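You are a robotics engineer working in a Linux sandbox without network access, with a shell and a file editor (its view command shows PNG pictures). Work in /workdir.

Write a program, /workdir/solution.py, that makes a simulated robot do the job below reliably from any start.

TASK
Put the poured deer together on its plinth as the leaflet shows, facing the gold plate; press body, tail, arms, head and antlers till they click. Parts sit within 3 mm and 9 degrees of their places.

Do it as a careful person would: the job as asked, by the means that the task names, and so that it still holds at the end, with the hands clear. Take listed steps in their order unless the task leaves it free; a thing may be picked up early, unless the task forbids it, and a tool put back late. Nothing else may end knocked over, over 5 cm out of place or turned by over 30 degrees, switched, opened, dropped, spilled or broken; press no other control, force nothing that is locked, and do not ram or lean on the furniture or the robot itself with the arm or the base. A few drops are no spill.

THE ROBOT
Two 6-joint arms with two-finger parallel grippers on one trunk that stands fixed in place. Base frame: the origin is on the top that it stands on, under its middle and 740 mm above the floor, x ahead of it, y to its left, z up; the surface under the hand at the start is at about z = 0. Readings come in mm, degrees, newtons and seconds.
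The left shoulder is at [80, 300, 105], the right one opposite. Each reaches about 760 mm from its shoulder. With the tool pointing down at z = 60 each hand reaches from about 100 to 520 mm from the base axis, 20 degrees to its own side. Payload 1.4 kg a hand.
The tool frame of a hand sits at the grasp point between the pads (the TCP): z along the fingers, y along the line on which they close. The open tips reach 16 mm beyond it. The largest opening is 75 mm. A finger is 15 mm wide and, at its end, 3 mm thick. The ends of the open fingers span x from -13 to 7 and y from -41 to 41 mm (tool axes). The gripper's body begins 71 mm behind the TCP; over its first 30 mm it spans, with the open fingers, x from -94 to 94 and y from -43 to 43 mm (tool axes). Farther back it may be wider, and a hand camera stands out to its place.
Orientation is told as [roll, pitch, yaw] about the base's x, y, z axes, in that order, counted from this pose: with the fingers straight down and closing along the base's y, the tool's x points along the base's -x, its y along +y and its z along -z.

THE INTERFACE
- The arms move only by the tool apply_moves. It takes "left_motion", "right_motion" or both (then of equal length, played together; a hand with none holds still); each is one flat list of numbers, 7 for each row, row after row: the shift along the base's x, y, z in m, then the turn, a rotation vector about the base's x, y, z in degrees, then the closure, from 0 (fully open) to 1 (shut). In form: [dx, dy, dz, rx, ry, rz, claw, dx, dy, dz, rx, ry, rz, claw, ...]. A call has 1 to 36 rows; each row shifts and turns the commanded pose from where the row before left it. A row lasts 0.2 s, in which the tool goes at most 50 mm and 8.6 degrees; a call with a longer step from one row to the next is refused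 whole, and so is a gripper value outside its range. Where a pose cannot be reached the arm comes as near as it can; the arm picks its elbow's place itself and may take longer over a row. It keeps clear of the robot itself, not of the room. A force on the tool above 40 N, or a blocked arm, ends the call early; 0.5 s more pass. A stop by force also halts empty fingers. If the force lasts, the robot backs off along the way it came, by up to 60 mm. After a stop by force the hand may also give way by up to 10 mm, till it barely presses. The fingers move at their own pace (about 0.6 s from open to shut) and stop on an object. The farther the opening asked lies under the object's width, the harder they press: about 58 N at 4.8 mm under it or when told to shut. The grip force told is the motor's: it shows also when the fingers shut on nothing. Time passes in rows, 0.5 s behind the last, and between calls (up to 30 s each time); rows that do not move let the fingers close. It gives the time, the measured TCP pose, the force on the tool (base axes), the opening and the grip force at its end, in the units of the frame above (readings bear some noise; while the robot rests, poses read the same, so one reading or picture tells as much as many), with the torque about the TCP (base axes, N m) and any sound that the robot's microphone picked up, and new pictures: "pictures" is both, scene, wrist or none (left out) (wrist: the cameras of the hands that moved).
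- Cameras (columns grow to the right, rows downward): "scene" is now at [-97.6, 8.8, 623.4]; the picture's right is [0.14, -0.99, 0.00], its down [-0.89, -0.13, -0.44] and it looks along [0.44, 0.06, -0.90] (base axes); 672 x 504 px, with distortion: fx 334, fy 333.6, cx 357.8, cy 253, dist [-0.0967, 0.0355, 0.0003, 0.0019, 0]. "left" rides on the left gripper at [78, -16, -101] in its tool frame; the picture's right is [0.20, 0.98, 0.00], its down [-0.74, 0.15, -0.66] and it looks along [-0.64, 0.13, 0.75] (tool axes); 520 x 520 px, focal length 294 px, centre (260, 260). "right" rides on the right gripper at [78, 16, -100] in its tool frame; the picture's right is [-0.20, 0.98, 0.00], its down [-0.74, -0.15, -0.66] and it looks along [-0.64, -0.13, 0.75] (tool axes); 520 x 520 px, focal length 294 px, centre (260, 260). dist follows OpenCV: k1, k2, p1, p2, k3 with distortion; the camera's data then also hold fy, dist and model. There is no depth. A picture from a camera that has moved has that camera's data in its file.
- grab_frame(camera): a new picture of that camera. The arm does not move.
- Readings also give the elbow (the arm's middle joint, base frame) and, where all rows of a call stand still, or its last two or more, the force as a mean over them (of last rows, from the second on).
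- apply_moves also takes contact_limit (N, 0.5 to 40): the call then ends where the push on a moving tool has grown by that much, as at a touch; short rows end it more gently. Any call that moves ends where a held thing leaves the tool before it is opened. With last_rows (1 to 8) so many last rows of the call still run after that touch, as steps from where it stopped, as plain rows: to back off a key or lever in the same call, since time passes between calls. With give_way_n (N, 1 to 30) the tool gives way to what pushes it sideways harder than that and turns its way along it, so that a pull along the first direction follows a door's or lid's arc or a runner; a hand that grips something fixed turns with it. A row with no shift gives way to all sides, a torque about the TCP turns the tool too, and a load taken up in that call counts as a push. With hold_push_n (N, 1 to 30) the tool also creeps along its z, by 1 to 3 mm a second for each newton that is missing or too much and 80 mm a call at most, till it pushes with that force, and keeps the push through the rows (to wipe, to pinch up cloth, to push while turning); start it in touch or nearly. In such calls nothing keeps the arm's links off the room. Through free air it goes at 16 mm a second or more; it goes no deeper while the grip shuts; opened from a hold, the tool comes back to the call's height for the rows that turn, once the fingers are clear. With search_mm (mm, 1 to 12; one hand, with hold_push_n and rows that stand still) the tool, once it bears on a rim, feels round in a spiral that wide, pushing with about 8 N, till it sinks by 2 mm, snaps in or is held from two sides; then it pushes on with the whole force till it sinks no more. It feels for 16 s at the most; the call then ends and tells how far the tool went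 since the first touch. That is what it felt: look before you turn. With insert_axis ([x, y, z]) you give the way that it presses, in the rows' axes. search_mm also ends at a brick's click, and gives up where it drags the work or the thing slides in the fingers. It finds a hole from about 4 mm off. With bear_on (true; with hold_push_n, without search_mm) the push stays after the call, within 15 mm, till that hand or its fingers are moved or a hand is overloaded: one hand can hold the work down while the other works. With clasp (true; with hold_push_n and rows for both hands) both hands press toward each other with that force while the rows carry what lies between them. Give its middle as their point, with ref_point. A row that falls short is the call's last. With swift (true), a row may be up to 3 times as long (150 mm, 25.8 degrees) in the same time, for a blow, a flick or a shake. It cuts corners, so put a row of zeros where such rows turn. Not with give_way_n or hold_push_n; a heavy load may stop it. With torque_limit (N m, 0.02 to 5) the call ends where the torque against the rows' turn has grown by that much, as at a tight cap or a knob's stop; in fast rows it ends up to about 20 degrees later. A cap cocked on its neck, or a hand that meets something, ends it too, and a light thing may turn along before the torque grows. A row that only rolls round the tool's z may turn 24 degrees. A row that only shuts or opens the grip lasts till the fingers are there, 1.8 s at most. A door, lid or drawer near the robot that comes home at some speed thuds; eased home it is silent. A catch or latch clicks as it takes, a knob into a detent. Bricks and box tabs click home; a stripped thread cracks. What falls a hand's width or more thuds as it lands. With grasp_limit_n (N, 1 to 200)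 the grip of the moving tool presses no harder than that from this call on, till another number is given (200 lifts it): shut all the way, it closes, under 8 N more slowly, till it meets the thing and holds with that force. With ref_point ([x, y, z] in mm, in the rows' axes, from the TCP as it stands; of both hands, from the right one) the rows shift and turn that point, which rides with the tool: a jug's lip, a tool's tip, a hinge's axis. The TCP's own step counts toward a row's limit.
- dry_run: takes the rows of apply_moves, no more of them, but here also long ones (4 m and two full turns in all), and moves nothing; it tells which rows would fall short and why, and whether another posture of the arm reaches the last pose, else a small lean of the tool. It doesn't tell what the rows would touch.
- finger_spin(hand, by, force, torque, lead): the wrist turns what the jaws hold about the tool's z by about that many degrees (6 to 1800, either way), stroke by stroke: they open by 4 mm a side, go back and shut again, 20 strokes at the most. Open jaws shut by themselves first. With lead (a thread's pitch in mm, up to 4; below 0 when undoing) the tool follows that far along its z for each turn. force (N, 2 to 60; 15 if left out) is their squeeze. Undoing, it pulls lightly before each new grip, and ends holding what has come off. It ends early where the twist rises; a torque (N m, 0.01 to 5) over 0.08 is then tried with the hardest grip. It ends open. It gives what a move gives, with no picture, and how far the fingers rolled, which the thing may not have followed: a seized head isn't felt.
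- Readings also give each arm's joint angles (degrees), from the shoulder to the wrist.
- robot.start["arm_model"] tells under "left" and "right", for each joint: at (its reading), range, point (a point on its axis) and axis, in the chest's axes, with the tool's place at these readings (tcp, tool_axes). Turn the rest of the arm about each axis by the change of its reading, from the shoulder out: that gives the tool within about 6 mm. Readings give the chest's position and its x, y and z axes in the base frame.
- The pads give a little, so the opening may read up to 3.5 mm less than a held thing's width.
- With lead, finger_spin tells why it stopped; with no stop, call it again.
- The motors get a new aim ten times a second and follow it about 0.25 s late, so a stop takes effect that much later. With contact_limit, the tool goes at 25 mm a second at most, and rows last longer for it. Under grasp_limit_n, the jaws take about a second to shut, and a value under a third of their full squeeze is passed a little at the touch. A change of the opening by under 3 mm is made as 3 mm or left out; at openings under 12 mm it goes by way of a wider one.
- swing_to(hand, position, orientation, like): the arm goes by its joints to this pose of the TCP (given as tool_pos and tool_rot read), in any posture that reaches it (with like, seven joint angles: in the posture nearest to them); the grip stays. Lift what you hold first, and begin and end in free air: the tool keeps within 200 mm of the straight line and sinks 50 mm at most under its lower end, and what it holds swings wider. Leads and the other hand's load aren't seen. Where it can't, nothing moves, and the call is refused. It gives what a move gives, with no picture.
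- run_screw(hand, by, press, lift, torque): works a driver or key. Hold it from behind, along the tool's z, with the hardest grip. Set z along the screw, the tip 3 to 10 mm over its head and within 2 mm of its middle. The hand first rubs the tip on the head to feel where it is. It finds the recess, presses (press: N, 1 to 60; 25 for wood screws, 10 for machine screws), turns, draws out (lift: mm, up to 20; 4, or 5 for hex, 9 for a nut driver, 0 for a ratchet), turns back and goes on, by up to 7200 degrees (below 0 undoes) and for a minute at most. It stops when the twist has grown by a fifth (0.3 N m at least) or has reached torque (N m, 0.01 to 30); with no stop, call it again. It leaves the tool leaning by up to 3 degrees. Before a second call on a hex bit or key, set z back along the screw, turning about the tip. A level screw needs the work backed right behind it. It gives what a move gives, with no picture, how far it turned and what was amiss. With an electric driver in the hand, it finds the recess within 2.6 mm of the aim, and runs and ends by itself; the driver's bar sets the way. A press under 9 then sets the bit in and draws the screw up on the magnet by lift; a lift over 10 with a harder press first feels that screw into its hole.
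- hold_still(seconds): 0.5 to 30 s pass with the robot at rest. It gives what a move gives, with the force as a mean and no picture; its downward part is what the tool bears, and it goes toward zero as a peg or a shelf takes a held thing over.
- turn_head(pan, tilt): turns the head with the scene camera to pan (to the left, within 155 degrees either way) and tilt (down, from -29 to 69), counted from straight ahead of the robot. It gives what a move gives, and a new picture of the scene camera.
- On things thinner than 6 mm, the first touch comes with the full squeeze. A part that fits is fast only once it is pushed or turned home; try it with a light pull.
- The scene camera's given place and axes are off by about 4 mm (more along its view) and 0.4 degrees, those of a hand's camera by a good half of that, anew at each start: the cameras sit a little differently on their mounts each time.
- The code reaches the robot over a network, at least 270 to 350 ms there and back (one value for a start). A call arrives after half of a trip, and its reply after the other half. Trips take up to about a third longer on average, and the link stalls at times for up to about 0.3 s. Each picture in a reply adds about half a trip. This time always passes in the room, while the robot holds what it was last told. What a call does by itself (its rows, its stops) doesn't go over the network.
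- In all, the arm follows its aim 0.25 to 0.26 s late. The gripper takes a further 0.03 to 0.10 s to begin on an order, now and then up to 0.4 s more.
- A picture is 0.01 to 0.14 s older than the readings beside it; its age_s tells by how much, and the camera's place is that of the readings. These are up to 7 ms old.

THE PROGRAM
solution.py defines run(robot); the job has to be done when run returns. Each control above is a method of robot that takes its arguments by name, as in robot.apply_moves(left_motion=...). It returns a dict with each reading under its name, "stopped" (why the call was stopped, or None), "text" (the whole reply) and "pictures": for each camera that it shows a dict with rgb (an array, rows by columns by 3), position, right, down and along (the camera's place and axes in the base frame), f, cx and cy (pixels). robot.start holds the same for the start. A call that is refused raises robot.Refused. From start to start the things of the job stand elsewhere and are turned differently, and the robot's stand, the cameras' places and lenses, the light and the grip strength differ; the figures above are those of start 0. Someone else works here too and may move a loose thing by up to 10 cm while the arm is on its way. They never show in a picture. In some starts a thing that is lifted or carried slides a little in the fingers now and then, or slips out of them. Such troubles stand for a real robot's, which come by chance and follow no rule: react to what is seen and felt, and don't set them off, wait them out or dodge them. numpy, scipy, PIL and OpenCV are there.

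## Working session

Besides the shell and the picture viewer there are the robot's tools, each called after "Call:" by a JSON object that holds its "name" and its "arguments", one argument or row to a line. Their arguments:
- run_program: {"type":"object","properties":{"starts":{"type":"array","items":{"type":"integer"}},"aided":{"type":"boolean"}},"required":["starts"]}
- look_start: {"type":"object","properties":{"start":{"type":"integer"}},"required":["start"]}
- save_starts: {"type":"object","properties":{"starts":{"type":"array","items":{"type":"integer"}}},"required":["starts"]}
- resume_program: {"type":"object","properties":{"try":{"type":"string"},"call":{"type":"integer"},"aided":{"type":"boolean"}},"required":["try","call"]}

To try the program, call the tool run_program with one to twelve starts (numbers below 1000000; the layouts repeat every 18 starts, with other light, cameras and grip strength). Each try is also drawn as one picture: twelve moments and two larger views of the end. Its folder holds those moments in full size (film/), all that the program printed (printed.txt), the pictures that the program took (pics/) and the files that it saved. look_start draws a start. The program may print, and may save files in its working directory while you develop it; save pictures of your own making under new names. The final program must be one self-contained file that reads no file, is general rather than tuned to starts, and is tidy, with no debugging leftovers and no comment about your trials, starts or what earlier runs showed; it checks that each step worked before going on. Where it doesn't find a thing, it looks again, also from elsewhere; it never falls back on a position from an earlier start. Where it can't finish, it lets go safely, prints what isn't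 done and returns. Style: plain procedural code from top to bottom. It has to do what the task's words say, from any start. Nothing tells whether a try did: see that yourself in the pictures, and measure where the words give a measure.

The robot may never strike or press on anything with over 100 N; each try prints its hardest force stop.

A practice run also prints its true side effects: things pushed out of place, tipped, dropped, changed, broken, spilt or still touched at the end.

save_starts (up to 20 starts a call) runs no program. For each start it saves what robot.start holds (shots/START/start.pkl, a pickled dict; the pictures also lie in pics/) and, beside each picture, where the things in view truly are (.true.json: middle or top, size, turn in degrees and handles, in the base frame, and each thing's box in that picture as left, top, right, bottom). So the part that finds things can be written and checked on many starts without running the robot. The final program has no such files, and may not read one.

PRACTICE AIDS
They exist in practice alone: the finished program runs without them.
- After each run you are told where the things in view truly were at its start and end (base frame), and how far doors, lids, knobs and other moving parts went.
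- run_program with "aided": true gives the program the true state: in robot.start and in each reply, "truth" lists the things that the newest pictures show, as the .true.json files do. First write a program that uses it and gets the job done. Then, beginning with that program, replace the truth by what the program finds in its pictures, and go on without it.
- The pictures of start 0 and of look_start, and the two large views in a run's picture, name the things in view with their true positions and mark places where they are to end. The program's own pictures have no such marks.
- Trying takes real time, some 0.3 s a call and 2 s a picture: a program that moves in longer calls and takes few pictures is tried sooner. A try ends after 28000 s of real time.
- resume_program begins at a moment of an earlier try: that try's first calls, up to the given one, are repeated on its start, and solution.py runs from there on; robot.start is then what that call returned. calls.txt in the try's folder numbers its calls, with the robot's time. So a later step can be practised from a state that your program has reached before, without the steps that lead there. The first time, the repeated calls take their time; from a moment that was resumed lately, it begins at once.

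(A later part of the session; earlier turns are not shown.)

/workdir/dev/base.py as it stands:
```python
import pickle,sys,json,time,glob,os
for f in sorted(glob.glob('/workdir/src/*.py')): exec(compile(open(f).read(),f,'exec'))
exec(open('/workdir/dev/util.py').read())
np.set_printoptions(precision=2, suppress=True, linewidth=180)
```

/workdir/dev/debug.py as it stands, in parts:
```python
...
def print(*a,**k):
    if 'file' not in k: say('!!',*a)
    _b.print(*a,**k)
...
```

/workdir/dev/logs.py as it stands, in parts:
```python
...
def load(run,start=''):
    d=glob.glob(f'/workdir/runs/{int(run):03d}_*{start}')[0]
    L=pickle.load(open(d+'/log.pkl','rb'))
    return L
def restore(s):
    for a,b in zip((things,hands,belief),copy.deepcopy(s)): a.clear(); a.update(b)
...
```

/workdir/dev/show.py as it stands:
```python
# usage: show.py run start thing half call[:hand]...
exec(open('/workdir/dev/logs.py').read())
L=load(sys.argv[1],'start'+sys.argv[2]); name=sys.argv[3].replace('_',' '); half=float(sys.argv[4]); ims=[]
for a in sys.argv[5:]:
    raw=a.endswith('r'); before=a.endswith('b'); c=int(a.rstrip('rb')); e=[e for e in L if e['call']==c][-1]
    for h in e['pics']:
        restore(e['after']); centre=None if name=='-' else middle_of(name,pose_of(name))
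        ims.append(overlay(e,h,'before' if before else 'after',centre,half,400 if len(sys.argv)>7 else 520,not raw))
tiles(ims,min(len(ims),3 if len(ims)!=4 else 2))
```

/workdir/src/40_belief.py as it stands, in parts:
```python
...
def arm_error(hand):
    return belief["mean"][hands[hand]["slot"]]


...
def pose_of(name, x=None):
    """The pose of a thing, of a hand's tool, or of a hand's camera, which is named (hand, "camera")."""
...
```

Call:
{"name": "run_program", "arguments": {
  "starts": [0,4,5,7],
  "aided": true
}}

```text
start 0: the program ran to its end; ended at 681 s after 181 calls; force stops 0; side effects: none; picture: runs/022_start0/film.png
truly, at the start (base frame, mm): figure plinth middle [196.0, 44.0, 32.0], turned -109.0 degrees; deer leg middle [153.0, 228.0, 18.0], turned 179.0 degrees; deer leg middle [285.0, 173.0, 18.0], turned 28.0 degrees; bell collar middle [494.0, -184.0, 6.0], turned 89.0 degrees; deer body middle [345.0, 87.0, 37.0], turned -157.0 degrees; deer head middle [310.0, 409.0, 23.0], turned -176.0 degrees; deer tail middle [348.0, -90.0, 51.0], turned -91.0 degrees; deer arm middle [168.0, -120.0, 10.0], turned -53.0 degrees; antler middle [337.0, -48.0, 61.0], turned 179.0 degrees; deer arm middle [391.0, -327.0, 10.0], turned 111.0 degrees; antler middle [336.0, -174.0, 61.0], turned -1.0 degrees; deer leaflet middle [577.0, 189.0, 133.0], turned -79.0 degrees; figure parts rack middle [344.0, -90.0, 22.0], turned -91.0 degrees
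truly, at the end (base frame, mm): figure plinth middle [208.0, -24.0, 32.0], turned -109.0 degrees; deer leg middle [153.0, 228.0, 18.0], turned 179.0 degrees; deer leg middle [285.0, 173.0, 18.0], turned 28.0 degrees; bell collar middle [494.0, -184.0, 6.0], turned 89.0 degrees; deer body middle [345.0, 87.0, 37.0], turned -157.0 degrees; deer head middle [310.0, 409.0, 23.0], turned -176.0 degrees; deer tail middle [348.0, -90.0, 51.0], turned -91.0 degrees; deer arm middle [168.0, -120.0, 10.0], turned -53.0 degrees; antler middle [337.0, -48.0, 61.0], turned 179.0 degrees; deer arm middle [391.0, -327.0, 10.0], turned 111.0 degrees; antler middle [336.0, -174.0, 61.0], turned -1.0 degrees
first leg: the first leg is not where it should be
first leg: the first leg is not where it should be
first leg: the first leg is not where it should be
first leg: the first leg is not where it should be
first leg: the first leg is not where it should be
first leg: the first leg is not where it should be
first leg: the first leg is not where it should be
first leg: the first leg is not where it should be
first leg: the first leg is not where it should be
first leg: the first leg is not where it should be
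Stopping: the first leg could not be brought home.
Not done: first leg, second leg, body, tail, orange arm, green arm, collar, head, gold antler, blue antler.

start 4: the program ran to its end; ended at 1079 s after 424 calls; force stops 0; side effects: none; picture: runs/022_start4/film.png
truly, at the start (base frame, mm): figure plinth middle [297.0, 70.0, 32.0], turned -147.0 degrees; deer leg middle [205.0, 260.0, 18.0], turned -176.0 degrees; deer leg middle [297.0, 230.0, 18.0], turned 80.0 degrees; bell collar middle [158.0, -118.0, 6.0], turned -125.0 degrees; deer body middle [128.0, 47.0, 37.0], turned 87.0 degrees; deer head middle [125.0, 178.0, 23.0], turned -167.0 degrees; deer tail middle [323.0, -149.0, 51.0], turned -72.0 degrees; deer arm middle [394.0, -333.0, 10.0], turned -81.0 degrees; antler middle [299.0, -113.0, 61.0], turned -162.0 degrees; deer arm middle [425.0, 74.0, 10.0], turned -63.0 degrees; antler middle [338.0, -233.0, 61.0], turned 18.0 degrees; figure parts rack middle [319.0, -150.0, 22.0], turned -72.0 degrees; deer leaflet middle [582.0, 111.0, 133.0], turned -90.0 degrees
truly, at the end (base frame, mm): figure plinth middle [297.0, 70.0, 32.0], turned -147.0 degrees; deer leg middle [282.0, 60.0, 32.0], turned -4.0 degrees; bell collar middle [294.0, 73.0, 106.0], turned -147.0 degrees; deer body middle [299.0, 65.0, 87.0], turned -147.0 degrees; deer head middle [150.0, -3.0, 23.0], turned 109.0 degrees; deer tail middle [315.0, 41.0, 74.0], turned -148.0 degrees; deer arm middle [266.0, 50.0, 89.0], turned -147.0 degrees; antler middle [299.0, -113.0, 61.0], turned -162.0 degrees; deer arm middle [327.0, 89.0, 89.0], turned -148.0 degrees; antler middle [338.0, -233.0, 61.0], turned 18.0 degrees
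head: the head is not where it should be
head: the head is not where it should be
head: the head is not where it should be
head: the head is not where it should be
head: the head is not where it should be
head: the head is not where it should be
head: the head is not where it should be
head: the head is not where it should be
head: the head is not where it should be
head: the head is not where it should be
Stopping: the head could not be brought home.
Not done: head, gold antler, blue antler.

start 5: the program ran to its end; ended at 1291 s after 549 calls; force stops 0; side effects: none; picture: runs/022_start5/film.png
truly, at the start (base frame, mm): figure plinth middle [302.0, 137.0, 32.0], turned -95.0 degrees; deer leg middle [173.0, 225.0, 18.0], turned -47.0 degrees; deer leg middle [129.0, 431.0, 18.0], turned 48.0 degrees; bell collar middle [171.0, 305.0, 6.0], turned 159.0 degrees; deer body middle [358.0, 401.0, 37.0], turned 79.0 degrees; deer head middle [328.0, 256.0, 23.0], turned -170.0 degrees; deer tail middle [247.0, -123.0, 51.0], turned -69.0 degrees; deer arm middle [282.0, -68.0, 10.0], turned -69.0 degrees; antler middle [221.0, -88.0, 61.0], turned -159.0 degrees; deer arm middle [178.0, 46.0, 10.0], turned 17.0 degrees; antler middle [268.0, -206.0, 61.0], turned 21.0 degrees; figure parts rack middle [244.0, -125.0, 22.0], turned -69.0 degrees; deer leaflet middle [609.0, 124.0, 133.0], turned -88.0 degrees
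truly, at the end (base frame, mm): figure plinth middle [303.0, 136.0, 32.0], turned -97.0 degrees; deer leg middle [305.0, 153.0, 32.0], turned -53.0 degrees; deer leg middle [301.0, 119.0, 32.0], turned -170.0 degrees; bell collar middle [171.0, 305.0, 6.0], turned 159.0 degrees; deer body middle [308.0, 135.0, 87.0], turned -97.0 degrees; deer head middle [328.0, 256.0, 23.0], turned -170.0 degrees; antler middle [221.0, -88.0, 61.0], turned -159.0 degrees; deer arm middle [308.0, 172.0, 89.0], turned -97.0 degrees; figure parts rack middle [244.0, -125.0, 22.0], turned -68.0 degrees; deer leaflet middle [609.0, 124.0, 133.0], turned -88.0 degrees
tail: the tail does not go in
tail: the tail does not go in
collar: the right arm stopped on its way: out of reach
collar: the right arm stopped on its way: out of reach
collar: the right arm stopped on its way: out of reach
collar: the right arm stopped on its way: out of reach
collar: the right arm stopped on its way: out of reach
collar: no clear way for the left arm
collar: no clear way for the left arm
collar: no clear way for the left arm
collar: no clear way for the left arm
collar: no clear way for the left arm
Stopping: the collar could not be brought home.
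The hands could not be cleared: no clear way for the left arm.
Not done: collar, head, gold antler, blue antler.

start 7: the program ran to its end; ended at 1724 s after 730 calls; force stops 0; side effects: none; picture: runs/022_start7/film.png
truly, at the start (base frame, mm): figure plinth middle [236.0, 231.0, 32.0], turned -56.0 degrees; deer leg middle [167.0, 116.0, 18.0], turned 32.0 degrees; deer leg middle [394.0, 91.0, 18.0], turned 17.0 degrees; bell collar middle [454.0, -288.0, 6.0], turned 14.0 degrees; deer body middle [403.0, 347.0, 37.0], turned -58.0 degrees; deer head middle [406.0, 507.0, 23.0], turned 146.0 degrees; deer tail middle [283.0, -159.0, 51.0], turned -74.0 degrees; deer arm middle [298.0, 2.0, 10.0], turned 8.0 degrees; antler middle [260.0, -122.0, 61.0], turned -164.0 degrees; deer arm middle [299.0, 60.0, 10.0], turned -155.0 degrees; antler middle [295.0, -243.0, 61.0], turned 16.0 degrees; figure parts rack middle [279.0, -160.0, 22.0], turned -74.0 degrees; deer leaflet middle [618.0, -10.0, 133.0], turned -83.0 degrees
truly, at the end (base frame, mm): figure plinth middle [235.0, 231.0, 32.0], turned -56.0 degrees; deer leg middle [245.0, 217.0, 32.0], turned 21.0 degrees; deer leg middle [226.0, 245.0, 32.0], turned 22.0 degrees; bell collar middle [231.0, 230.0, 106.0], turned -74.0 degrees; deer body middle [240.0, 234.0, 87.0], turned -56.0 degrees; deer head middle [151.0, 131.0, 23.0], turned -82.0 degrees; deer arm middle [256.0, 201.0, 89.0], turned -56.0 degrees; antler middle [261.0, -122.0, 61.0], turned -162.0 degrees; deer arm middle [215.0, 261.0, 89.0], turned -56.0 degrees; antler middle [295.0, -243.0, 61.0], turned 16.0 degrees; figure parts rack middle [279.0, -161.0, 22.0], turned -74.0 degrees
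head: the head does not go in
head: the head does not go in
head: the head does not go in
head: the head does not go in
head: the head does not go in
head: the head is not where it should be
head: the head is not where it should be
head: the head is not where it should be
head: the head is not where it should be
head: the fingers missed the head
Stopping: the head could not be brought home.
Not done: head, gold antler, blue antler.
```

```bash
cd /workdir; sed -n '/plan first leg/,$p' runs/022_start0/out.txt | cut -c1-150 | head -40; echo ------; sed -n '/plan collar/,$p' runs/022_start4/out.txt | cut -c1-170 | head -60
```

```text
[40] plan first leg right to plinth 0.6 pad [-2.  1. 17.] tilt 15 15 3s
[43] look r right:93
[43] !! first leg: the first leg is not where it should be
[50] look l body:98 left:80
[52] look l body:85 sele:97 left:94
[52] seek plinth
[54] look l plin:97 body:95 left:93
[57] look r rack:89 plin:97 orar:96 goan:87 right:92
[59] look r rack:83 plin:95 orar:100 tail:84 goan:100 right:87
[62] look l file:100 sele:100 left:78
[62] plan first leg right to plinth 1.0 pad [ 0.  1. 17.] tilt 29 29 2s
[66] look r right:86
[66] !! first leg: the first leg is not where it should be
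[73] look r rack:86 plin:78 goan:95 right:93
[76] look l file:98 sele:96 left:76
[76] plan first leg right to plinth 1.1 pad [-0.  0. 17.] tilt 29 29 2s
[80] look r right:67
[80] !! first leg: the first leg is not where it should be
[86] look r rack:87 plin:79 goan:95 right:94
[89] look l file:100 sele:100 left:77
[89] plan first leg right to plinth 2.4 pad [-1.  0. 17.] tilt 29 29 2s
[93] look r right:60
[93] !! first leg: the first leg is not where it should be
[99] look r rack:86 plin:74 goan:97 right:95
[102] look l file:100 sele:96 left:76
[102] plan first leg right to plinth 6.4 pad [ 1. -0. 23.] tilt 14 14 2s
[106] look r right:93
[106] !! first leg: the first leg is not where it should be
[113] look r rack:85 plin:73 goan:98 right:90
[116] look l file:100 sele:97 left:77
[116] plan first leg right to plinth 7.0 pad [ 0.  1. 17.] tilt 29 29 6s
[120] look r right:86
[120] !! first leg: the first leg is not where it should be
[127] look r rack:87 plin:74 goan:94 right:90
[130] look l file:100 sele:100 left:76
[130] plan first leg right to plinth 7.1 pad [-0.  0. 17.] tilt 29 29 5s
[134] look r right:66
[134] !! first leg: the first leg is not where it should be
[140] look r rack:86 plin:75 goan:97 right:92
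[143] look l file:100 sele:100 left:81
------
[281] plan collar right to body 2.6 pad [ 1.  1. 10.] tilt 15 14 1s
[285] look r rack:89 coll:98 goan:97 right:93
[287] look r rack:93 coll:98 right:92
[289] look r rack:89 coll:98 right:79
[294] grip collar [-0.4  0.1 -0.7 -0.  -0.1 -0.1] 31.4 31.5
[296] look r rack:93 coll:100 tail:100
[296] plan collar right to body 2.7 pad [0. 0. 9.] tilt 14 15 0s
[298] look r plin:94 body:88 sele:92 coll:100 orar:93 grar:95 tail:84
[303] look lr rack:84 plin:78 body:85 head:60 file:82 sele:89 coll:94 orar:95 grar:93 left:81 tail:93
[309] look lr rack:81 plin:79 body:85 head:59 file:82 sele:88 coll:97 orar:96 grar:97 left:81 tail:86
[309] above [-0.1  0.1 26.6  0.3 -0.3 -0.5]
[311]   ~ stopped in row 15 (right hand): touch
[311] down [-0.6 -0.4  1.1  0.4 -0.4  0. ] F [-0.5, -0.8, 0.2]
[312] look lr rack:100 plin:84 body:86 head:58 file:85 sele:92 coll:91 orar:95 grar:90 left:86 tail:88
[315] look lr rack:77 plin:82 body:84 head:58 file:82 sele:89 coll:95 orar:97 grar:94 goan:87 blan:86 left:76 right:95 tail:84
[315] left collar on body [ 0.4  0.   0.4  0.1  0.3 -0. ]
[316] plan head left to body 2.3 pad [ 1. -4. 20.] tilt 15 15 0s
[320] look l plin:100 body:100 head:55 sele:100 coll:85 left:90
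[322] look l plin:95 head:55 left:81
[324] look l plin:91 head:51 left:62
[326] grip head [-0.2  0.6 -0.3  0.2  0.2 -0.1] 54.1 49.0
[328] look l plin:85
[328] refit head [0. 0. 0. 0. 0. 0.]
[328] look l plin:85
[328] !! head: the head is not where it should be
[334] look r plin:58 body:82 file:85 sele:80 coll:100 orar:98 grar:98 tail:90 right:82
[336] look r plin:75 body:85 sele:100 coll:100 orar:92 tail:85 right:91
[337] look l 
[337] refit head [0. 0. 0. 0. 0. 0.]
[337] look l 
[337] !! head: the head is not where it should be
[343] look r plin:60 body:85 file:82 sele:76 coll:100 orar:100 grar:95 tail:90 right:80
[345] look r plin:80 body:90 sele:100 coll:97 orar:93 tail:88 right:93
[346] look l 
[346] refit head [0. 0. 0. 0. 0. 0.]
[346] look l 
[346] !! head: the head is not where it should be
[353] look r plin:56 body:85 file:80 sele:76 coll:100 orar:100 grar:100 tail:90 right:78
[355] look r plin:72 body:86 sele:100 coll:100 orar:93 tail:83 right:92
[356] look l 
[356] refit head [0. 0. 0. 0. 0. 0.]
[356] look l 
[356] !! head: the head is not where it should be
[362] look r plin:54 body:79 file:75 sele:71 coll:100 orar:100 grar:100 tail:95 right:79
[364] look r plin:80 body:88 sele:96 coll:97 orar:95 tail:94 right:94
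[365] look l 
[365] refit head [0. 0. 0. 0. 0. 0.]
[365] look l 
[365] !! head: the head is not where it should be
[372] look r plin:55 body:80 file:75 sele:78 coll:100 orar:100 grar:100 tail:95 right:84
[374] look r plin:77 body:87 sele:98 coll:97 orar:98 tail:91 right:93
[375] look l 
[375] refit head [0. 0. 0. 0. 0. 0.]
[375] look l 
[375] !! head: the head is not where it should be
[382] look r plin:54 body:82 file:82 sele:82 coll:98 orar:97 grar:97 tail:93 right:85
[384] look r plin:75 body:85 sele:98 coll:95 orar:98 tail:91 right:91
[385] look l 
[385] refit head [0. 0. 0. 0. 0. 0.]
[385] look l 
```

```bash
cd /workdir && python dev/show.py 22 4 head 70 320 322 324 326 328 337 2>&1 | tail -1; python dev/show.py 22 4 head 70 320 322 324 328b 328r 337r; cp view/a.png view/b.png; python dev/show.py 22 0 - 70 43b 66b 80b
```

```text
IndexError: list index out of range
```

View /workdir/view/b.png

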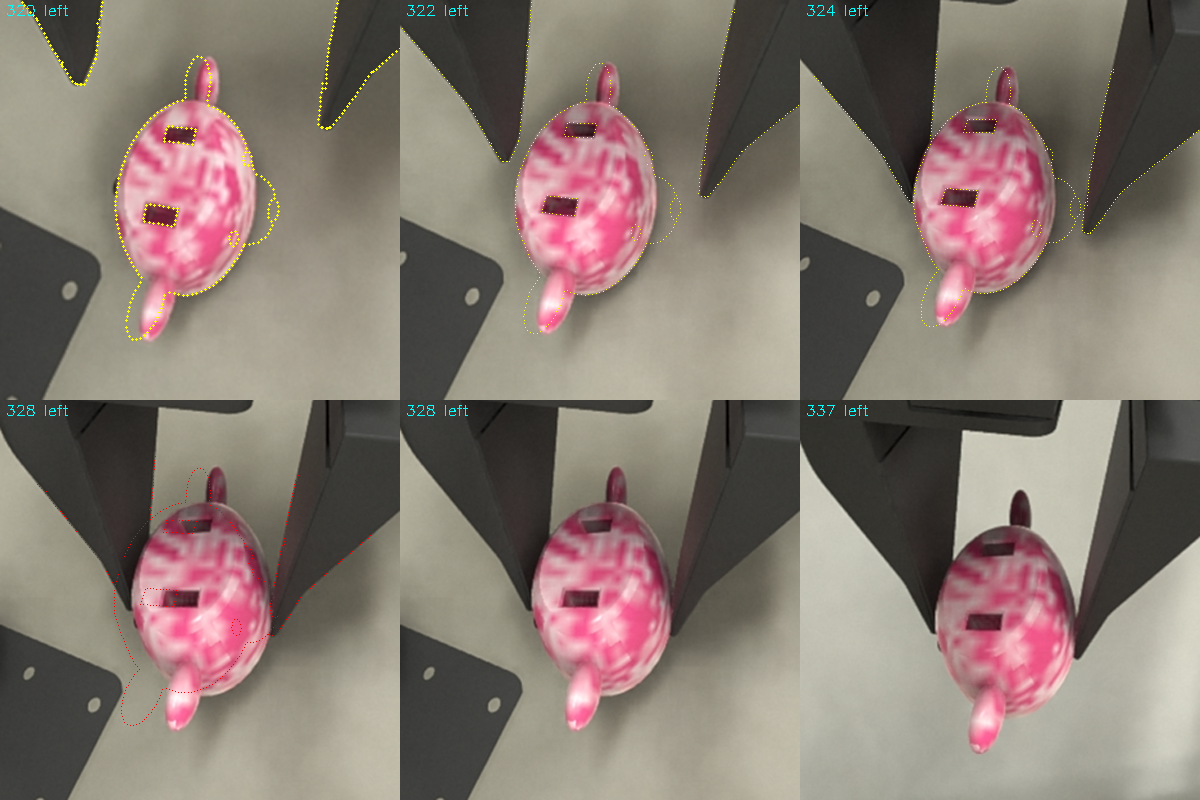

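View /workdir/view/a.png

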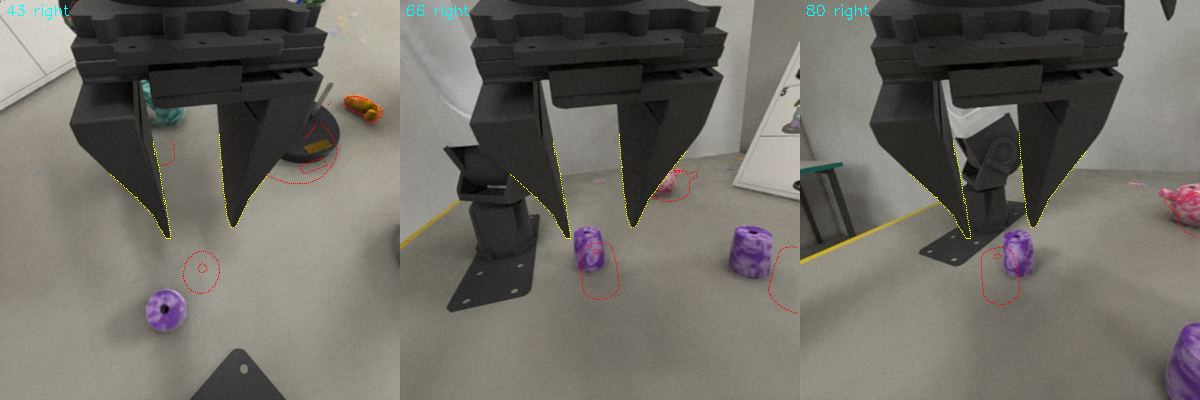

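```bash
cd /workdir && sed -n '1,/plan first leg/p' runs/022_start0/out.txt | cut -c1-150; cat > dev/hist.py <<'E'
exec(open('/workdir/dev/logs.py').read())
np.set_printoptions(precision=1)
L=load(sys.argv[1],'start'+sys.argv[2]); a,b=int(sys.argv[3]),int(sys.argv[4])
for e in L:
    if a<=e['call']<=b:
        restore(e['after']); tr=[t for t in e['truth'] if 'plinth' in t['name']]
        print(e['call'],list(e['pics']),'L',arm_error('left')[:12],'R',arm_error('right')[:12],pose_of('plinth')[:2,3] if 'plinth' in things else '',tr and tr[0]['centre'][:2])
E
python dev/hist.py 22 0 0 60
```

```text
[3] seek green arm
[5] look r coll:67 grar:98 right:98
[5] seek collar
[7] look r coll:100 right:97
[9] look r coll:97 right:84
[9] seek orange arm
[11] look r rack:51 plin:88 orar:97 right:97
[11] seek rack
[13] look r rack:78 orar:94 tail:92 right:98
[13] seek plinth
[16] look l plin:89 body:96 left:95
[16] seek body
[18] look l rack:49 body:99 sele:77 left:92
[18] seek second leg
[20] look l body:96 sele:100 left:92
[20] seek first leg
[22] look l plin:72 head:100 file:100 left:95
[22] seek head
[24] look l head:96 left:95
[24] seek blue antler
[26] look l rack:50 body:96 left:94
[28] look l rack:60 body:97 sele:95 left:83
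[28] look l rack:51 body:97 sele:100 left:83
[31] look r rack:72 coll:100 tail:100 right:95
[31] look r rack:83 coll:100 blan:94 tail:97 right:95
[33] look r rack:73 coll:100 blan:100 tail:92 right:98
[33] look r rack:73 coll:100 blan:100 tail:89 right:98
[33] seek tail
[35] look r rack:82 coll:98 blan:90 tail:97 right:89
[35] look r rack:82 coll:98 blan:88 tail:92 right:89
[35] seek gold antler
[37] look r rack:78 coll:100 blan:90 tail:100 right:92
[37] look r rack:92 coll:100 blan:92 tail:100 goan:94 right:92
[39] look r rack:80 blan:95 tail:72 goan:90 right:97
[39] look r rack:81 blan:95 tail:75 goan:92 right:97
[40] plan first leg right to plinth 0.6 pad [-2.  1. 17.] tilt 15 15 3s
5 ['right'] L [ 0.  0.  0.  0.  0. -0.  0. -0. -0. -0.  0. -0.] R [-1.2 -0.4  0.5  0.  -0.1  0.1  0.1 -0.1  0.   0.9 -0.8 -0.7] [185.4  47.4] [196.0, 44.0]
7 ['right'] L [ 0.  0.  0.  0.  0. -0.  0. -0. -0. -0.  0. -0.] R [-1.8 -0.6  0.4  0.  -0.   0.1  0.1 -0.1  0.   0.5 -1.1 -0.8] [185.4  47.4] [196.0, 44.0]
9 ['right'] L [ 0.  0.  0.  0.  0. -0.  0. -0. -0. -0.  0. -0.] R [-1.2 -0.7  0.2  0.2  0.   0.   0.1 -0.2  0.1  0.7 -1.1 -1.1] [185.4  47.4] [196.0, 44.0]
11 ['right'] L [ 0.  0.  0.  0.  0. -0.  0. -0. -0. -0.  0. -0.] R [-0.1 -0.5 -1.3 -0.4 -0.6  0.1  0.1 -0.1  0.5  1.  -1.1 -0.2] [185.1  50.1] [196.0, 44.0]
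13 ['right'] L [ 0.  0.  0.  0.  0. -0.  0. -0. -0. -0.  0. -0.] R [ 1.   0.3  0.6 -0.6 -0.7  0.   0.1  0.3  0.4  1.3 -1.2 -1.2] [183.8  49.8] [196.0, 44.0]
16 ['left'] L [-2.   1.  -0.3 -0.1 -0.  -0.   0.  -0.1  0.2  0.  -0.6 -0.2] R [ 1.   0.3  0.6 -0.6 -0.7  0.   0.1  0.3  0.4  1.3 -1.2 -1.2] [191.3  42.9] [196.0, 44.0]
18 ['left'] L [-2.4 -7.5 -1.1 -0.1 -0.3 -0.9  1.5 -0.   0.2 -0.9 -0.6  1.3] R [ 1.4  9.4  1.3 -0.8 -0.6  0.   0.1  0.6  0.2  1.1 -1.3 -1.5] [184.1  26.9] [196.0, 44.0]
20 ['left'] L [  1.8 -15.9  -0.1  -0.7  -0.4  -0.4   0.7  -0.2   0.9   0.4  -0.6  -0.9] R [-1.  13.1  1.  -0.9 -0.6 -0.1 -0.2  0.6  0.   1.1 -1.3 -1.3] [185.8  25.3] [196.0, 44.0]
22 ['left'] L [  1.2 -15.1   0.4  -0.6  -0.6  -0.4   0.6  -0.3   1.2   0.2  -0.6  -0.8] R [-0.9 13.3  1.1 -0.9 -0.6 -0.1 -0.1  0.6  0.   1.1 -1.4 -1.4] [184.9  26.3] [196.0, 44.0]
24 ['left'] L [  1.6 -16.6  -0.4  -0.1  -0.2  -0.3   0.5  -0.8   1.    0.9  -0.6  -1. ] R [-1.2 13.6  1.1 -0.9 -0.6 -0.1 -0.1  0.6 -0.   1.1 -1.4 -1.4] [185.2  25.6] [196.0, 44.0]
26 ['left'] L [  0.9 -17.7   1.    0.   -0.3  -0.1   0.2  -0.8   1.2   0.5  -0.8  -1. ] R [-0.7 14.   1.1 -0.9 -0.6 -0.1 -0.1  0.6  0.   1.1 -1.4 -1.4] [185.6  25.3] [196.0, 44.0]
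28 ['left'] L [ -0.1 -19.1  -1.    0.3  -0.2   0.   -0.   -0.7   0.8   0.8  -1.   -1.4] R [-1.1 15.4  1.1 -0.9 -0.5 -0.1 -0.2  0.7 -0.   1.1 -1.4 -1.4] [186.9  23.9] [208.0, -24.0]
28 ['left'] L [ -0.6 -19.4  -1.    0.3  -0.2   0.1  -0.1  -0.7   0.8   0.8  -1.1  -1.4] R [-0.8 15.5  1.2 -0.9 -0.5 -0.1 -0.2  0.7 -0.   1.1 -1.4 -1.4] [187.   23.7] [208.0, -24.0]
31 ['right'] L [ -0.5 -19.9  -1.1   0.3  -0.2  -0.    0.1  -0.6   0.7   0.8  -1.1  -1.4] R [ 2.8 14.9 -0.8 -0.6 -0.6  0.2  0.3  0.3 -0.1  2.  -1.1 -0.4] [186.   22.6] [208.0, -24.0]
31 ['right'] L [ -0.4 -19.9  -1.1   0.3  -0.2  -0.    0.1  -0.6   0.7   0.8  -1.1  -1.4] R [ 2.7 14.9 -0.7 -0.6 -0.6  0.2  0.3  0.4 -0.2  2.  -1.1 -0.4] [186.   22.6] [208.0, -24.0]
33 ['right'] L [ -0.2 -20.7  -1.1   0.3  -0.2  -0.    0.1  -0.6   0.7   0.8  -1.1  -1.4] R [ 4.1 17.5  0.8 -0.3 -1.   0.1  0.   0.1  0.8  1.6 -1.2 -0.9] [186.1  21.8] [208.0, -24.0]
33 ['right'] L [ -0.2 -20.6  -1.1   0.3  -0.2  -0.    0.1  -0.6   0.7   0.8  -1.1  -1.4] R [ 4.  17.7  1.1 -0.3 -1.   0.1 -0.   0.   0.8  1.6 -1.2 -0.9] [186.1  21.8] [208.0, -24.0]
35 ['right'] L [ -0.2 -20.6  -1.1   0.3  -0.2  -0.    0.1  -0.6   0.7   0.8  -1.1  -1.4] R [ 4.  17.6  1.6 -0.3 -1.   0.1 -0.   0.1  0.8  1.5 -1.2 -0.9] [186.2  21.7] [208.0, -24.0]
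35 ['right'] L [ -0.2 -20.6  -1.1   0.3  -0.2  -0.    0.1  -0.6   0.7   0.8  -1.1  -1.4] R [ 4.  17.6  1.6 -0.3 -1.   0.1 -0.   0.1  0.8  1.5 -1.2 -0.9] [186.2  21.7] [208.0, -24.0]
37 ['right'] L [ -0.2 -20.6  -1.1   0.3  -0.2  -0.    0.1  -0.6   0.7   0.8  -1.1  -1.4] R [ 4.  17.6  1.6 -0.3 -1.   0.1  0.   0.1  0.8  1.5 -1.2 -0.9] [186.1  21.8] [208.0, -24.0]
37 ['right'] L [ -0.2 -20.6  -1.1   0.3  -0.2  -0.    0.1  -0.6   0.7   0.8  -1.1  -1.4] R [ 4.  17.5  1.6 -0.3 -1.   0.1  0.   0.1  0.8  1.5 -1.2 -0.9] [186.1  21.8] [208.0, -24.0]
39 ['right'] L [ -0.1 -20.6  -1.1   0.3  -0.2  -0.1   0.1  -0.6   0.7   0.8  -1.1  -1.4] R [ 3.9 17.6  1.7 -0.3 -0.9  0.1 -0.  -0.   0.9  1.4 -1.4 -0.8] [186.1  21.7] [208.0, -24.0]
39 ['right'] L [ -0.1 -20.6  -1.1   0.3  -0.2  -0.1   0.1  -0.6   0.7   0.8  -1.1  -1.4] R [ 3.9 17.6  1.6 -0.2 -0.9  0.1 -0.  -0.1  0.9  1.4 -1.4 -0.8] [186.1  21.7] [208.0, -24.0]
43 ['right'] L [ -0.1 -20.6  -1.1   0.3  -0.2  -0.1   0.1  -0.6   0.7   0.8  -1.1  -1.4] R [ 3.9 17.6  1.6 -0.2 -0.9  0.1 -0.  -0.1  0.9  1.4 -1.4 -0.8] [186.1  21.7] [208.0, -24.0]
50 ['left'] L [  0.7 -20.7   0.2   0.2  -0.4  -0.1   0.1  -0.6   1.1   0.5  -1.   -1.3] R [ 3.9 17.4  1.6 -0.2 -0.9  0.1 -0.  -0.1  0.9  1.4 -1.4 -0.8] [186.   22.1] [208.0, -24.0]
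52 ['left'] L [ -0.1 -20.7   0.4   0.2  -0.5  -0.1   0.1  -0.1   1.    0.6  -1.1  -1.4] R [ 3.9 17.6  1.6 -0.2 -0.9  0.1 -0.  -0.1  0.9  1.4 -1.4 -0.8] [186.1  21.9] [208.0, -24.0]
54 ['left'] L [ -0.3 -20.7  -0.4   0.2  -0.5  -0.    0.1  -0.2   0.8   0.8  -1.1  -1.5] R [ 3.8 17.8  1.6 -0.2 -0.9  0.1 -0.1 -0.1  0.9  1.4 -1.4 -0.8] [198.7 -45.8] [208.0, -24.0]
57 ['right'] L [ -0.2 -20.9  -0.4   0.2  -0.5  -0.    0.1  -0.2   0.8   0.8  -1.1  -1.5] R [ 3.8 18.2  1.8 -0.2 -0.9  0.1 -0.1 -0.1  1.   1.3 -1.4 -0.8] [198.4  -4.9] [208.0, -24.0]
59 ['right'] L [ -0.3 -21.1  -0.4   0.2  -0.5  -0.    0.1  -0.2   0.8   0.8  -1.1  -1.5] R [ 3.5 18.4  2.  -0.2 -0.9  0.1 -0.2 -0.1  1.   1.2 -1.4 -0.9] [198.1  -5.4] [208.0, -24.0]
```

```bash
cd /workdir && sed -n '/plan collar/,$p' runs/022_start7/out.txt | cut -c1-170 | head -64
```

```text
[267] plan collar right to None 9.4 pad [ 0.  0. 10.] tilt 0 0 2s
[271] look r coll:100 blan:98 right:91
[273] look r rack:89 coll:100 goan:95 right:93
[275] look r rack:88 coll:99 goan:100 right:69
[281] grip collar [-0.4 -0.2 -0.8  0.3  0.2  0.1] 31.5 30.4
[283] look r rack:93 coll:99 goan:96
[283] plan collar right to None 7.2 pad [ 0.  1. 10.] tilt 0 1 1s
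[285] look r rack:100 coll:98
[287] look r rack:97 coll:97
[294] look r rack:99 coll:99
[301] look r rack:97 coll:98
[308] look r rack:99 coll:98
[308] above [-0.1 -0.7  2.3  0.1  0.1 -0. ]
[310] down [ 0.3 -0.1 -0.1  0.3  0.  -0. ] F [-0.4, -0.6, -0.1]
[311] look r rack:99 coll:99
[314] look r rack:97 coll:100 right:77
[314] left collar on None 
[314] plan collar left to body 2.0 pad [-0.  0. 10.] tilt 0 0 0s
[318] look l coll:99 left:92
[320] look l rack:100 coll:98 left:93
[324] look l coll:94 left:67
[327] grip collar [ 0.3 -0.5 -0.4  0.1 -0.2  0.1] 31.4 31.3
[329] look l rack:100 coll:98
[329] plan collar left to body 1.5 pad [ 1.  1. 10.] tilt 0 1 0s
[331] look l plin:74 body:85 file:90 coll:93 orar:75 grar:97
[334] look lr plin:81 body:85 file:93 coll:96 orar:95 grar:98 right:91 sele:88
[334] above [ 0.6  0.3 26.8 -0.3  0.   0.3]
[336]   ~ stopped in row 14 (left hand): touch
[336] down [-0.8 -0.4  1.   0.  -0.4 -0. ] F [0.3, 0.5, 0.6]
[337] look lr plin:82 body:89 file:92 coll:81 orar:97 grar:97 right:92 sele:94
[340] look lr plin:84 body:82 file:93 coll:87 orar:98 grar:96 tail:94 left:90 right:92 sele:85
[340] left collar on body [-0.  -0.5  0.4 -0.8 -0.2  0. ]
[341] plan head left to body 2.2 pad [-0. -5. 15.] tilt 9 10 0s
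[345] look l head:94 left:80
[348] look l head:82 left:58
[355] grip head [ 0.7  0.5  1.1 -0.  -0.   0.1] 53.1 50.9
[357] look l head:81
[357] plan head left to body 0.4 pad [-0. -4. 15.] tilt 9 10 0s
[359] look l plin:83 body:92 head:83 file:100 coll:83 grar:88 tail:92
[367] look lr rack:100 plin:89 body:82 head:68 file:94 coll:93 grar:91 tail:88 right:90 sele:97 orar:98
[367] above [ 0.1 -0.5 14.8  0.  -0.4  0.2]
[368]   ~ stopped in row 9 (left hand): touch
[368] down [ 0.7 -0.1  8.1  0.  -0.5  0.2] F [-0.2, 0.6, -1.2]
[372] look lr rack:97 plin:90 body:85 head:72 file:93 coll:92 grar:93 tail:92 right:90 sele:97 orar:94
[372] above [ 0.1 -0.1 11.8  0.7  0.2 -0.2]
[373]   ~ stopped in row 8 (left hand): touch
[373] down [ 0.1 -0.6  8.1  0.  -0.3 -0.2] F [0.9, -0.3, -1.2]
[377] look lr rack:100 plin:89 body:90 head:71 file:94 coll:92 grar:90 tail:88 right:90 sele:97 orar:95
[377] above [-0.   0.1 11.8 -0.1  0.1  0.2]
[378]   ~ stopped in row 7 (left hand): touch
[378] down [-0.8  0.5  8.3 -0.1 -0.6 -0.1] F [1.0, -0.8, 1.8]
[383] look lr rack:97 plin:89 body:87 head:70 file:100 coll:91 grar:96 tail:96 right:89 sele:97 orar:98
[383] above [-0.2  0.2 11.9  0.2  0.2  0.1]
[384]   ~ stopped in row 7 (left hand): touch
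[384] down [ 0.2 -0.2  8.4 -0.1 -0.3  0.1] F [-1.0, -0.7, -1.3]
[387] look lr rack:94 plin:88 body:85 head:72 file:93 coll:96 grar:85 tail:96 right:89 sele:97 orar:100
[387] above [ 0.   0.4 12.5 -1.3 -1.3 -0.4]
[388]   ~ stopped in row 9 (left hand): touch
[388] down [-1.5 -0.4  7.9 -1.2 -0.9  0. ] F [-0.5, 0.2, -1.2]
[395] look lr rack:100 plin:89 body:84 head:75 file:87 coll:92 grar:95 tail:86 right:89 sele:94 orar:98
[395] above [ 0.3  0.1 11.9 -0.3 -0.2 -0.1]
[396]   ~ stopped in row 7 (left hand): touch
[396] down [ 0.9  0.3  8.1 -0.1 -0.7 -0. ] F [0.1, -1.1, 0.8]
[396] !! head: the head does not go in
```

```bash
cd /workdir && python dev/show.py 22 7 head 60 345 357 367 372; sed -n '/plan tail/,/plan orange/p' runs/022_start5/out.txt | grep -v "look" | cut -c1-150 | head -64;  sed -n '/plan collar/,$p' runs/022_start5/out.txt | cut -c1-250 | head -12
```

```text
[145] plan tail right to body 2.7 pad [ 1.  4. 14.] tilt 19 19 0s
[159] grip tail [ 0.5  0.3  0.5  0.3 -0.2 -0.1] 18.7 17.1
[161] plan tail right to body 0.7 pad [ 2.  4. 14.] tilt 19 22 0s
[166] above [-0.3  0.5  9.8 -0.4  0.7 -0. ]
[167]   ~ stopped in row 10 (right hand): touch
[167] down [-1.  -0.2  6.7  0.5  0.1 -0.1] F [0.8, 0.5, 0.1]
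[172] above [ 0.2  0.8  8.9  0.  -0.1 -0.1]
[173]   ~ stopped in row 5 (right hand): touch
[173] down [-0.4 -0.   6.5  0.3 -0.3 -0.1] F [0.1, 0.1, 0.0]
[186] above [-0.   0.2 10.2 -0.  -0.2 -0.2]
[187]   ~ stopped in row 7 (right hand): touch
[187] down [-0.8  0.4  7.9  0.4 -0.2 -0.1] F [0.5, -0.7, -0.4]
[197] above [-0.9 -0.4 11.8 -0.   0.1  0. ]
[198]   ~ stopped in row 7 (right hand): touch
[198] down [-0.6  0.6  9.2  0.3 -0.3  0. ] F [0.8, 0.9, 0.7]
[204] above [-0.1  0.5 11.7  0.1  0.   0.2]
[205]   ~ stopped in row 7 (right hand): touch
[205] down [-0.1 -0.1  9.8  0.4  0.1  0.2] F [-0.3, 0.1, -0.5]
[213] above [ 0.6  0.2 14.5  0.3 -0.1 -0. ]
[214]   ~ stopped in row 12 (right hand): touch
[214] down [ 0.7 -0.9  7.3  0.4 -0.  -0.2] F [0.5, -0.2, 0.1]
[214] !! tail: the tail does not go in
[223] plan tail right to body 6.8 pad [ 2.  4. 14.] tilt 45 21 1s
[233] above [-0.2  0.6 11.1 -0.   1.1  0.7]
[234]   ~ stopped in row 12 (right hand): touch
[234] down [-1.  -0.7  6.6  0.6 -0.1  0.2] F [0.1, -1.0, -1.5]
[241] above [-0.6  0.2  7.3 -0.1  0.2  0.4]
[242]   ~ stopped in row 9 (right hand): touch
[242] down [-2.1 -0.8 10.5  0.7 -0.1 -0. ] F [-0.4, 0.1, 0.3]
[245] above [ 0.8  0.1 14.7 -0.3 -0.1 -0.5]
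[246]   ~ stopped in row 9 (right hand): touch
[246] down [-0.2  0.4  7.2  0.2 -0.  -0.4] F [0.2, 0.3, -0.3]
[249] above [ 0.4 -0.4 10.8 -0.  -0.4  0. ]
[250]   ~ stopped in row 7 (right hand): touch
[250] down [ 0.1 -1.   7.7 -0.3  0.1  0. ] F [-1.2, -0.6, -0.3]
[264] above [-0.2 -0.4  9.7 -0.  -0.1  0.5]
[265]   ~ stopped in row 11 (right hand): touch
[265] down [-2.3 -0.4  6.9  0.7 -0.2  0.3] F [-0.7, 0.2, 0.3]
[276] above [-0.4  0.5 10.2  0.   0.1  0.1]
[277]   ~ stopped in row 6 (right hand): touch
[277] down [-0.7  0.1  9.   0.4 -0.2  0.1] F [-0.3, -0.5, -1.1]
[277] !! tail: the tail does not go in
[286] plan tail right to body 12.5 pad [ 2.  4. 14.] tilt 45 19 2s
[310] above [-0.6  0.5 14.3  0.1 -0.2 -0. ]
[312] down [-0.9 -0.2  1.4  0.5 -0.4 -0. ] F [-0.2, -1.0, -0.9]
[314]   ~ heard: snap
[314]   press F [-1.1, 0.7, 12.1] w 17.0 moved [-0.3 -2.4 -5.7 -1.5  0.4 -0.4]
[315]   press F [0.8, 1.3, 4.5] w 17.0 moved [ 0.8 -0.4 -2.  -0.5 -0.2 -0.3]
[319] left tail on body [-0.4  0.2  0.3 -0.1 -0.1  0.1]
[320] plan orange arm left to right 8.9 pad [ 21.   3. -18.] tilt 6  10s
[443] plan collar right to None 40.9 pad [-1.  2.  9.] tilt 44 45 5s
[448] look r head:85 coll:97 right:91
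[450] look r coll:99 right:96
[453]   ~ right hand out of reach, approached as far as the arm can: row 1 (row 1: the arm would meet the other arm; short by 7.0 mm and 0.0 degrees)
[453] !! collar: the right arm stopped on its way: out of reach
[460] look l plin:97 body:91 head:100 file:80 orar:95 grar:81 sele:85 left:87
[462] look l plin:99 body:100 coll:96 grar:100 sele:100 left:83
[462] plan collar right to None 19.9 pad [-1.  2.  9.] tilt 44 45 5s
[466] look r head:85 coll:93 right:90
[468] look r coll:100 right:96
[475]   ~ right hand out of reach, approached as far as the arm can: row 1 (row 1: the arm would meet the other arm; short by 5.0 mm and 0.0 degrees)
[475] !! collar: the right arm stopped on its way: out of reach
```

View /workdir/view/a.png

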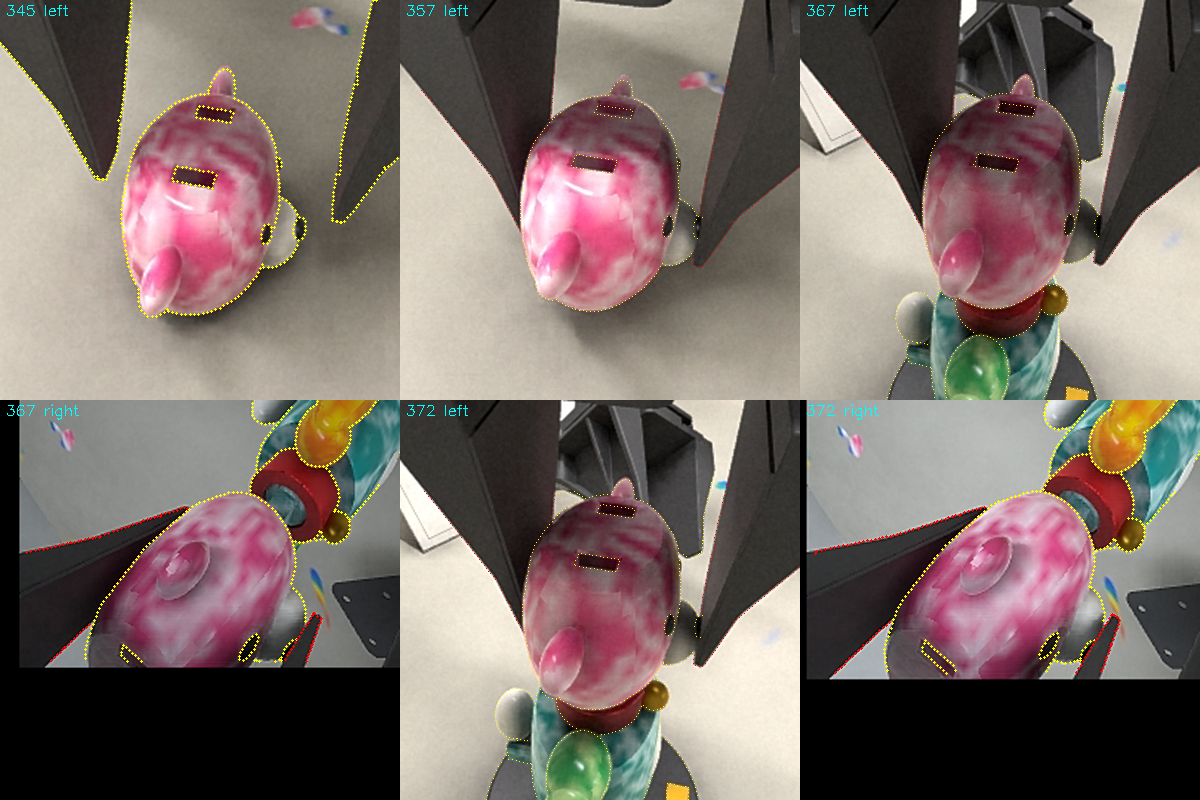

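```bash
cd /workdir && sed -n '/^\[161\] plan tail/,/^\[205\]/p' runs/022_start5/out.txt | cut -c1-150; python dev/show.py 22 5 tail 35 166 172 310
```

```text
[161] plan tail right to body 0.7 pad [ 2.  4. 14.] tilt 19 22 0s
[163] look r plin:67 body:94 head:83 tail:97 sele:94
[166] look lr plin:78 body:84 head:84 file:96 tail:82 left:74 sele:90
[166] above [-0.3  0.5  9.8 -0.4  0.7 -0. ]
[167]   ~ stopped in row 10 (right hand): touch
[167] down [-1.  -0.2  6.7  0.5  0.1 -0.1] F [0.8, 0.5, 0.1]
[172] look lr plin:74 body:82 head:86 file:91 tail:89 left:80 sele:86
[172] above [ 0.2  0.8  8.9  0.  -0.1 -0.1]
[173]   ~ stopped in row 5 (right hand): touch
[173] down [-0.4 -0.   6.5  0.3 -0.3 -0.1] F [0.1, 0.1, 0.0]
[180] look lr plin:73 body:81 head:84 file:98 tail:82 left:78 sele:91
[186] look lr plin:73 body:82 head:85 file:96 tail:87 left:79 sele:90
[186] above [-0.   0.2 10.2 -0.  -0.2 -0.2]
[187]   ~ stopped in row 7 (right hand): touch
[187] down [-0.8  0.4  7.9  0.4 -0.2 -0.1] F [0.5, -0.7, -0.4]
[190] look lr plin:77 body:84 head:84 file:96 tail:88 left:79 sele:85
[197] look lr plin:75 body:83 head:85 file:100 tail:85 left:79 sele:85
[197] above [-0.9 -0.4 11.8 -0.   0.1  0. ]
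[198]   ~ stopped in row 7 (right hand): touch
[198] down [-0.6  0.6  9.2  0.3 -0.3  0. ] F [0.8, 0.9, 0.7]
[202] look lr plin:75 body:84 head:85 file:96 tail:86 left:78 sele:89
[204] look lr plin:76 body:86 head:85 file:98 tail:84 left:79 sele:90
[204] above [-0.1  0.5 11.7  0.1  0.   0.2]
[205]   ~ stopped in row 7 (right hand): touch
```

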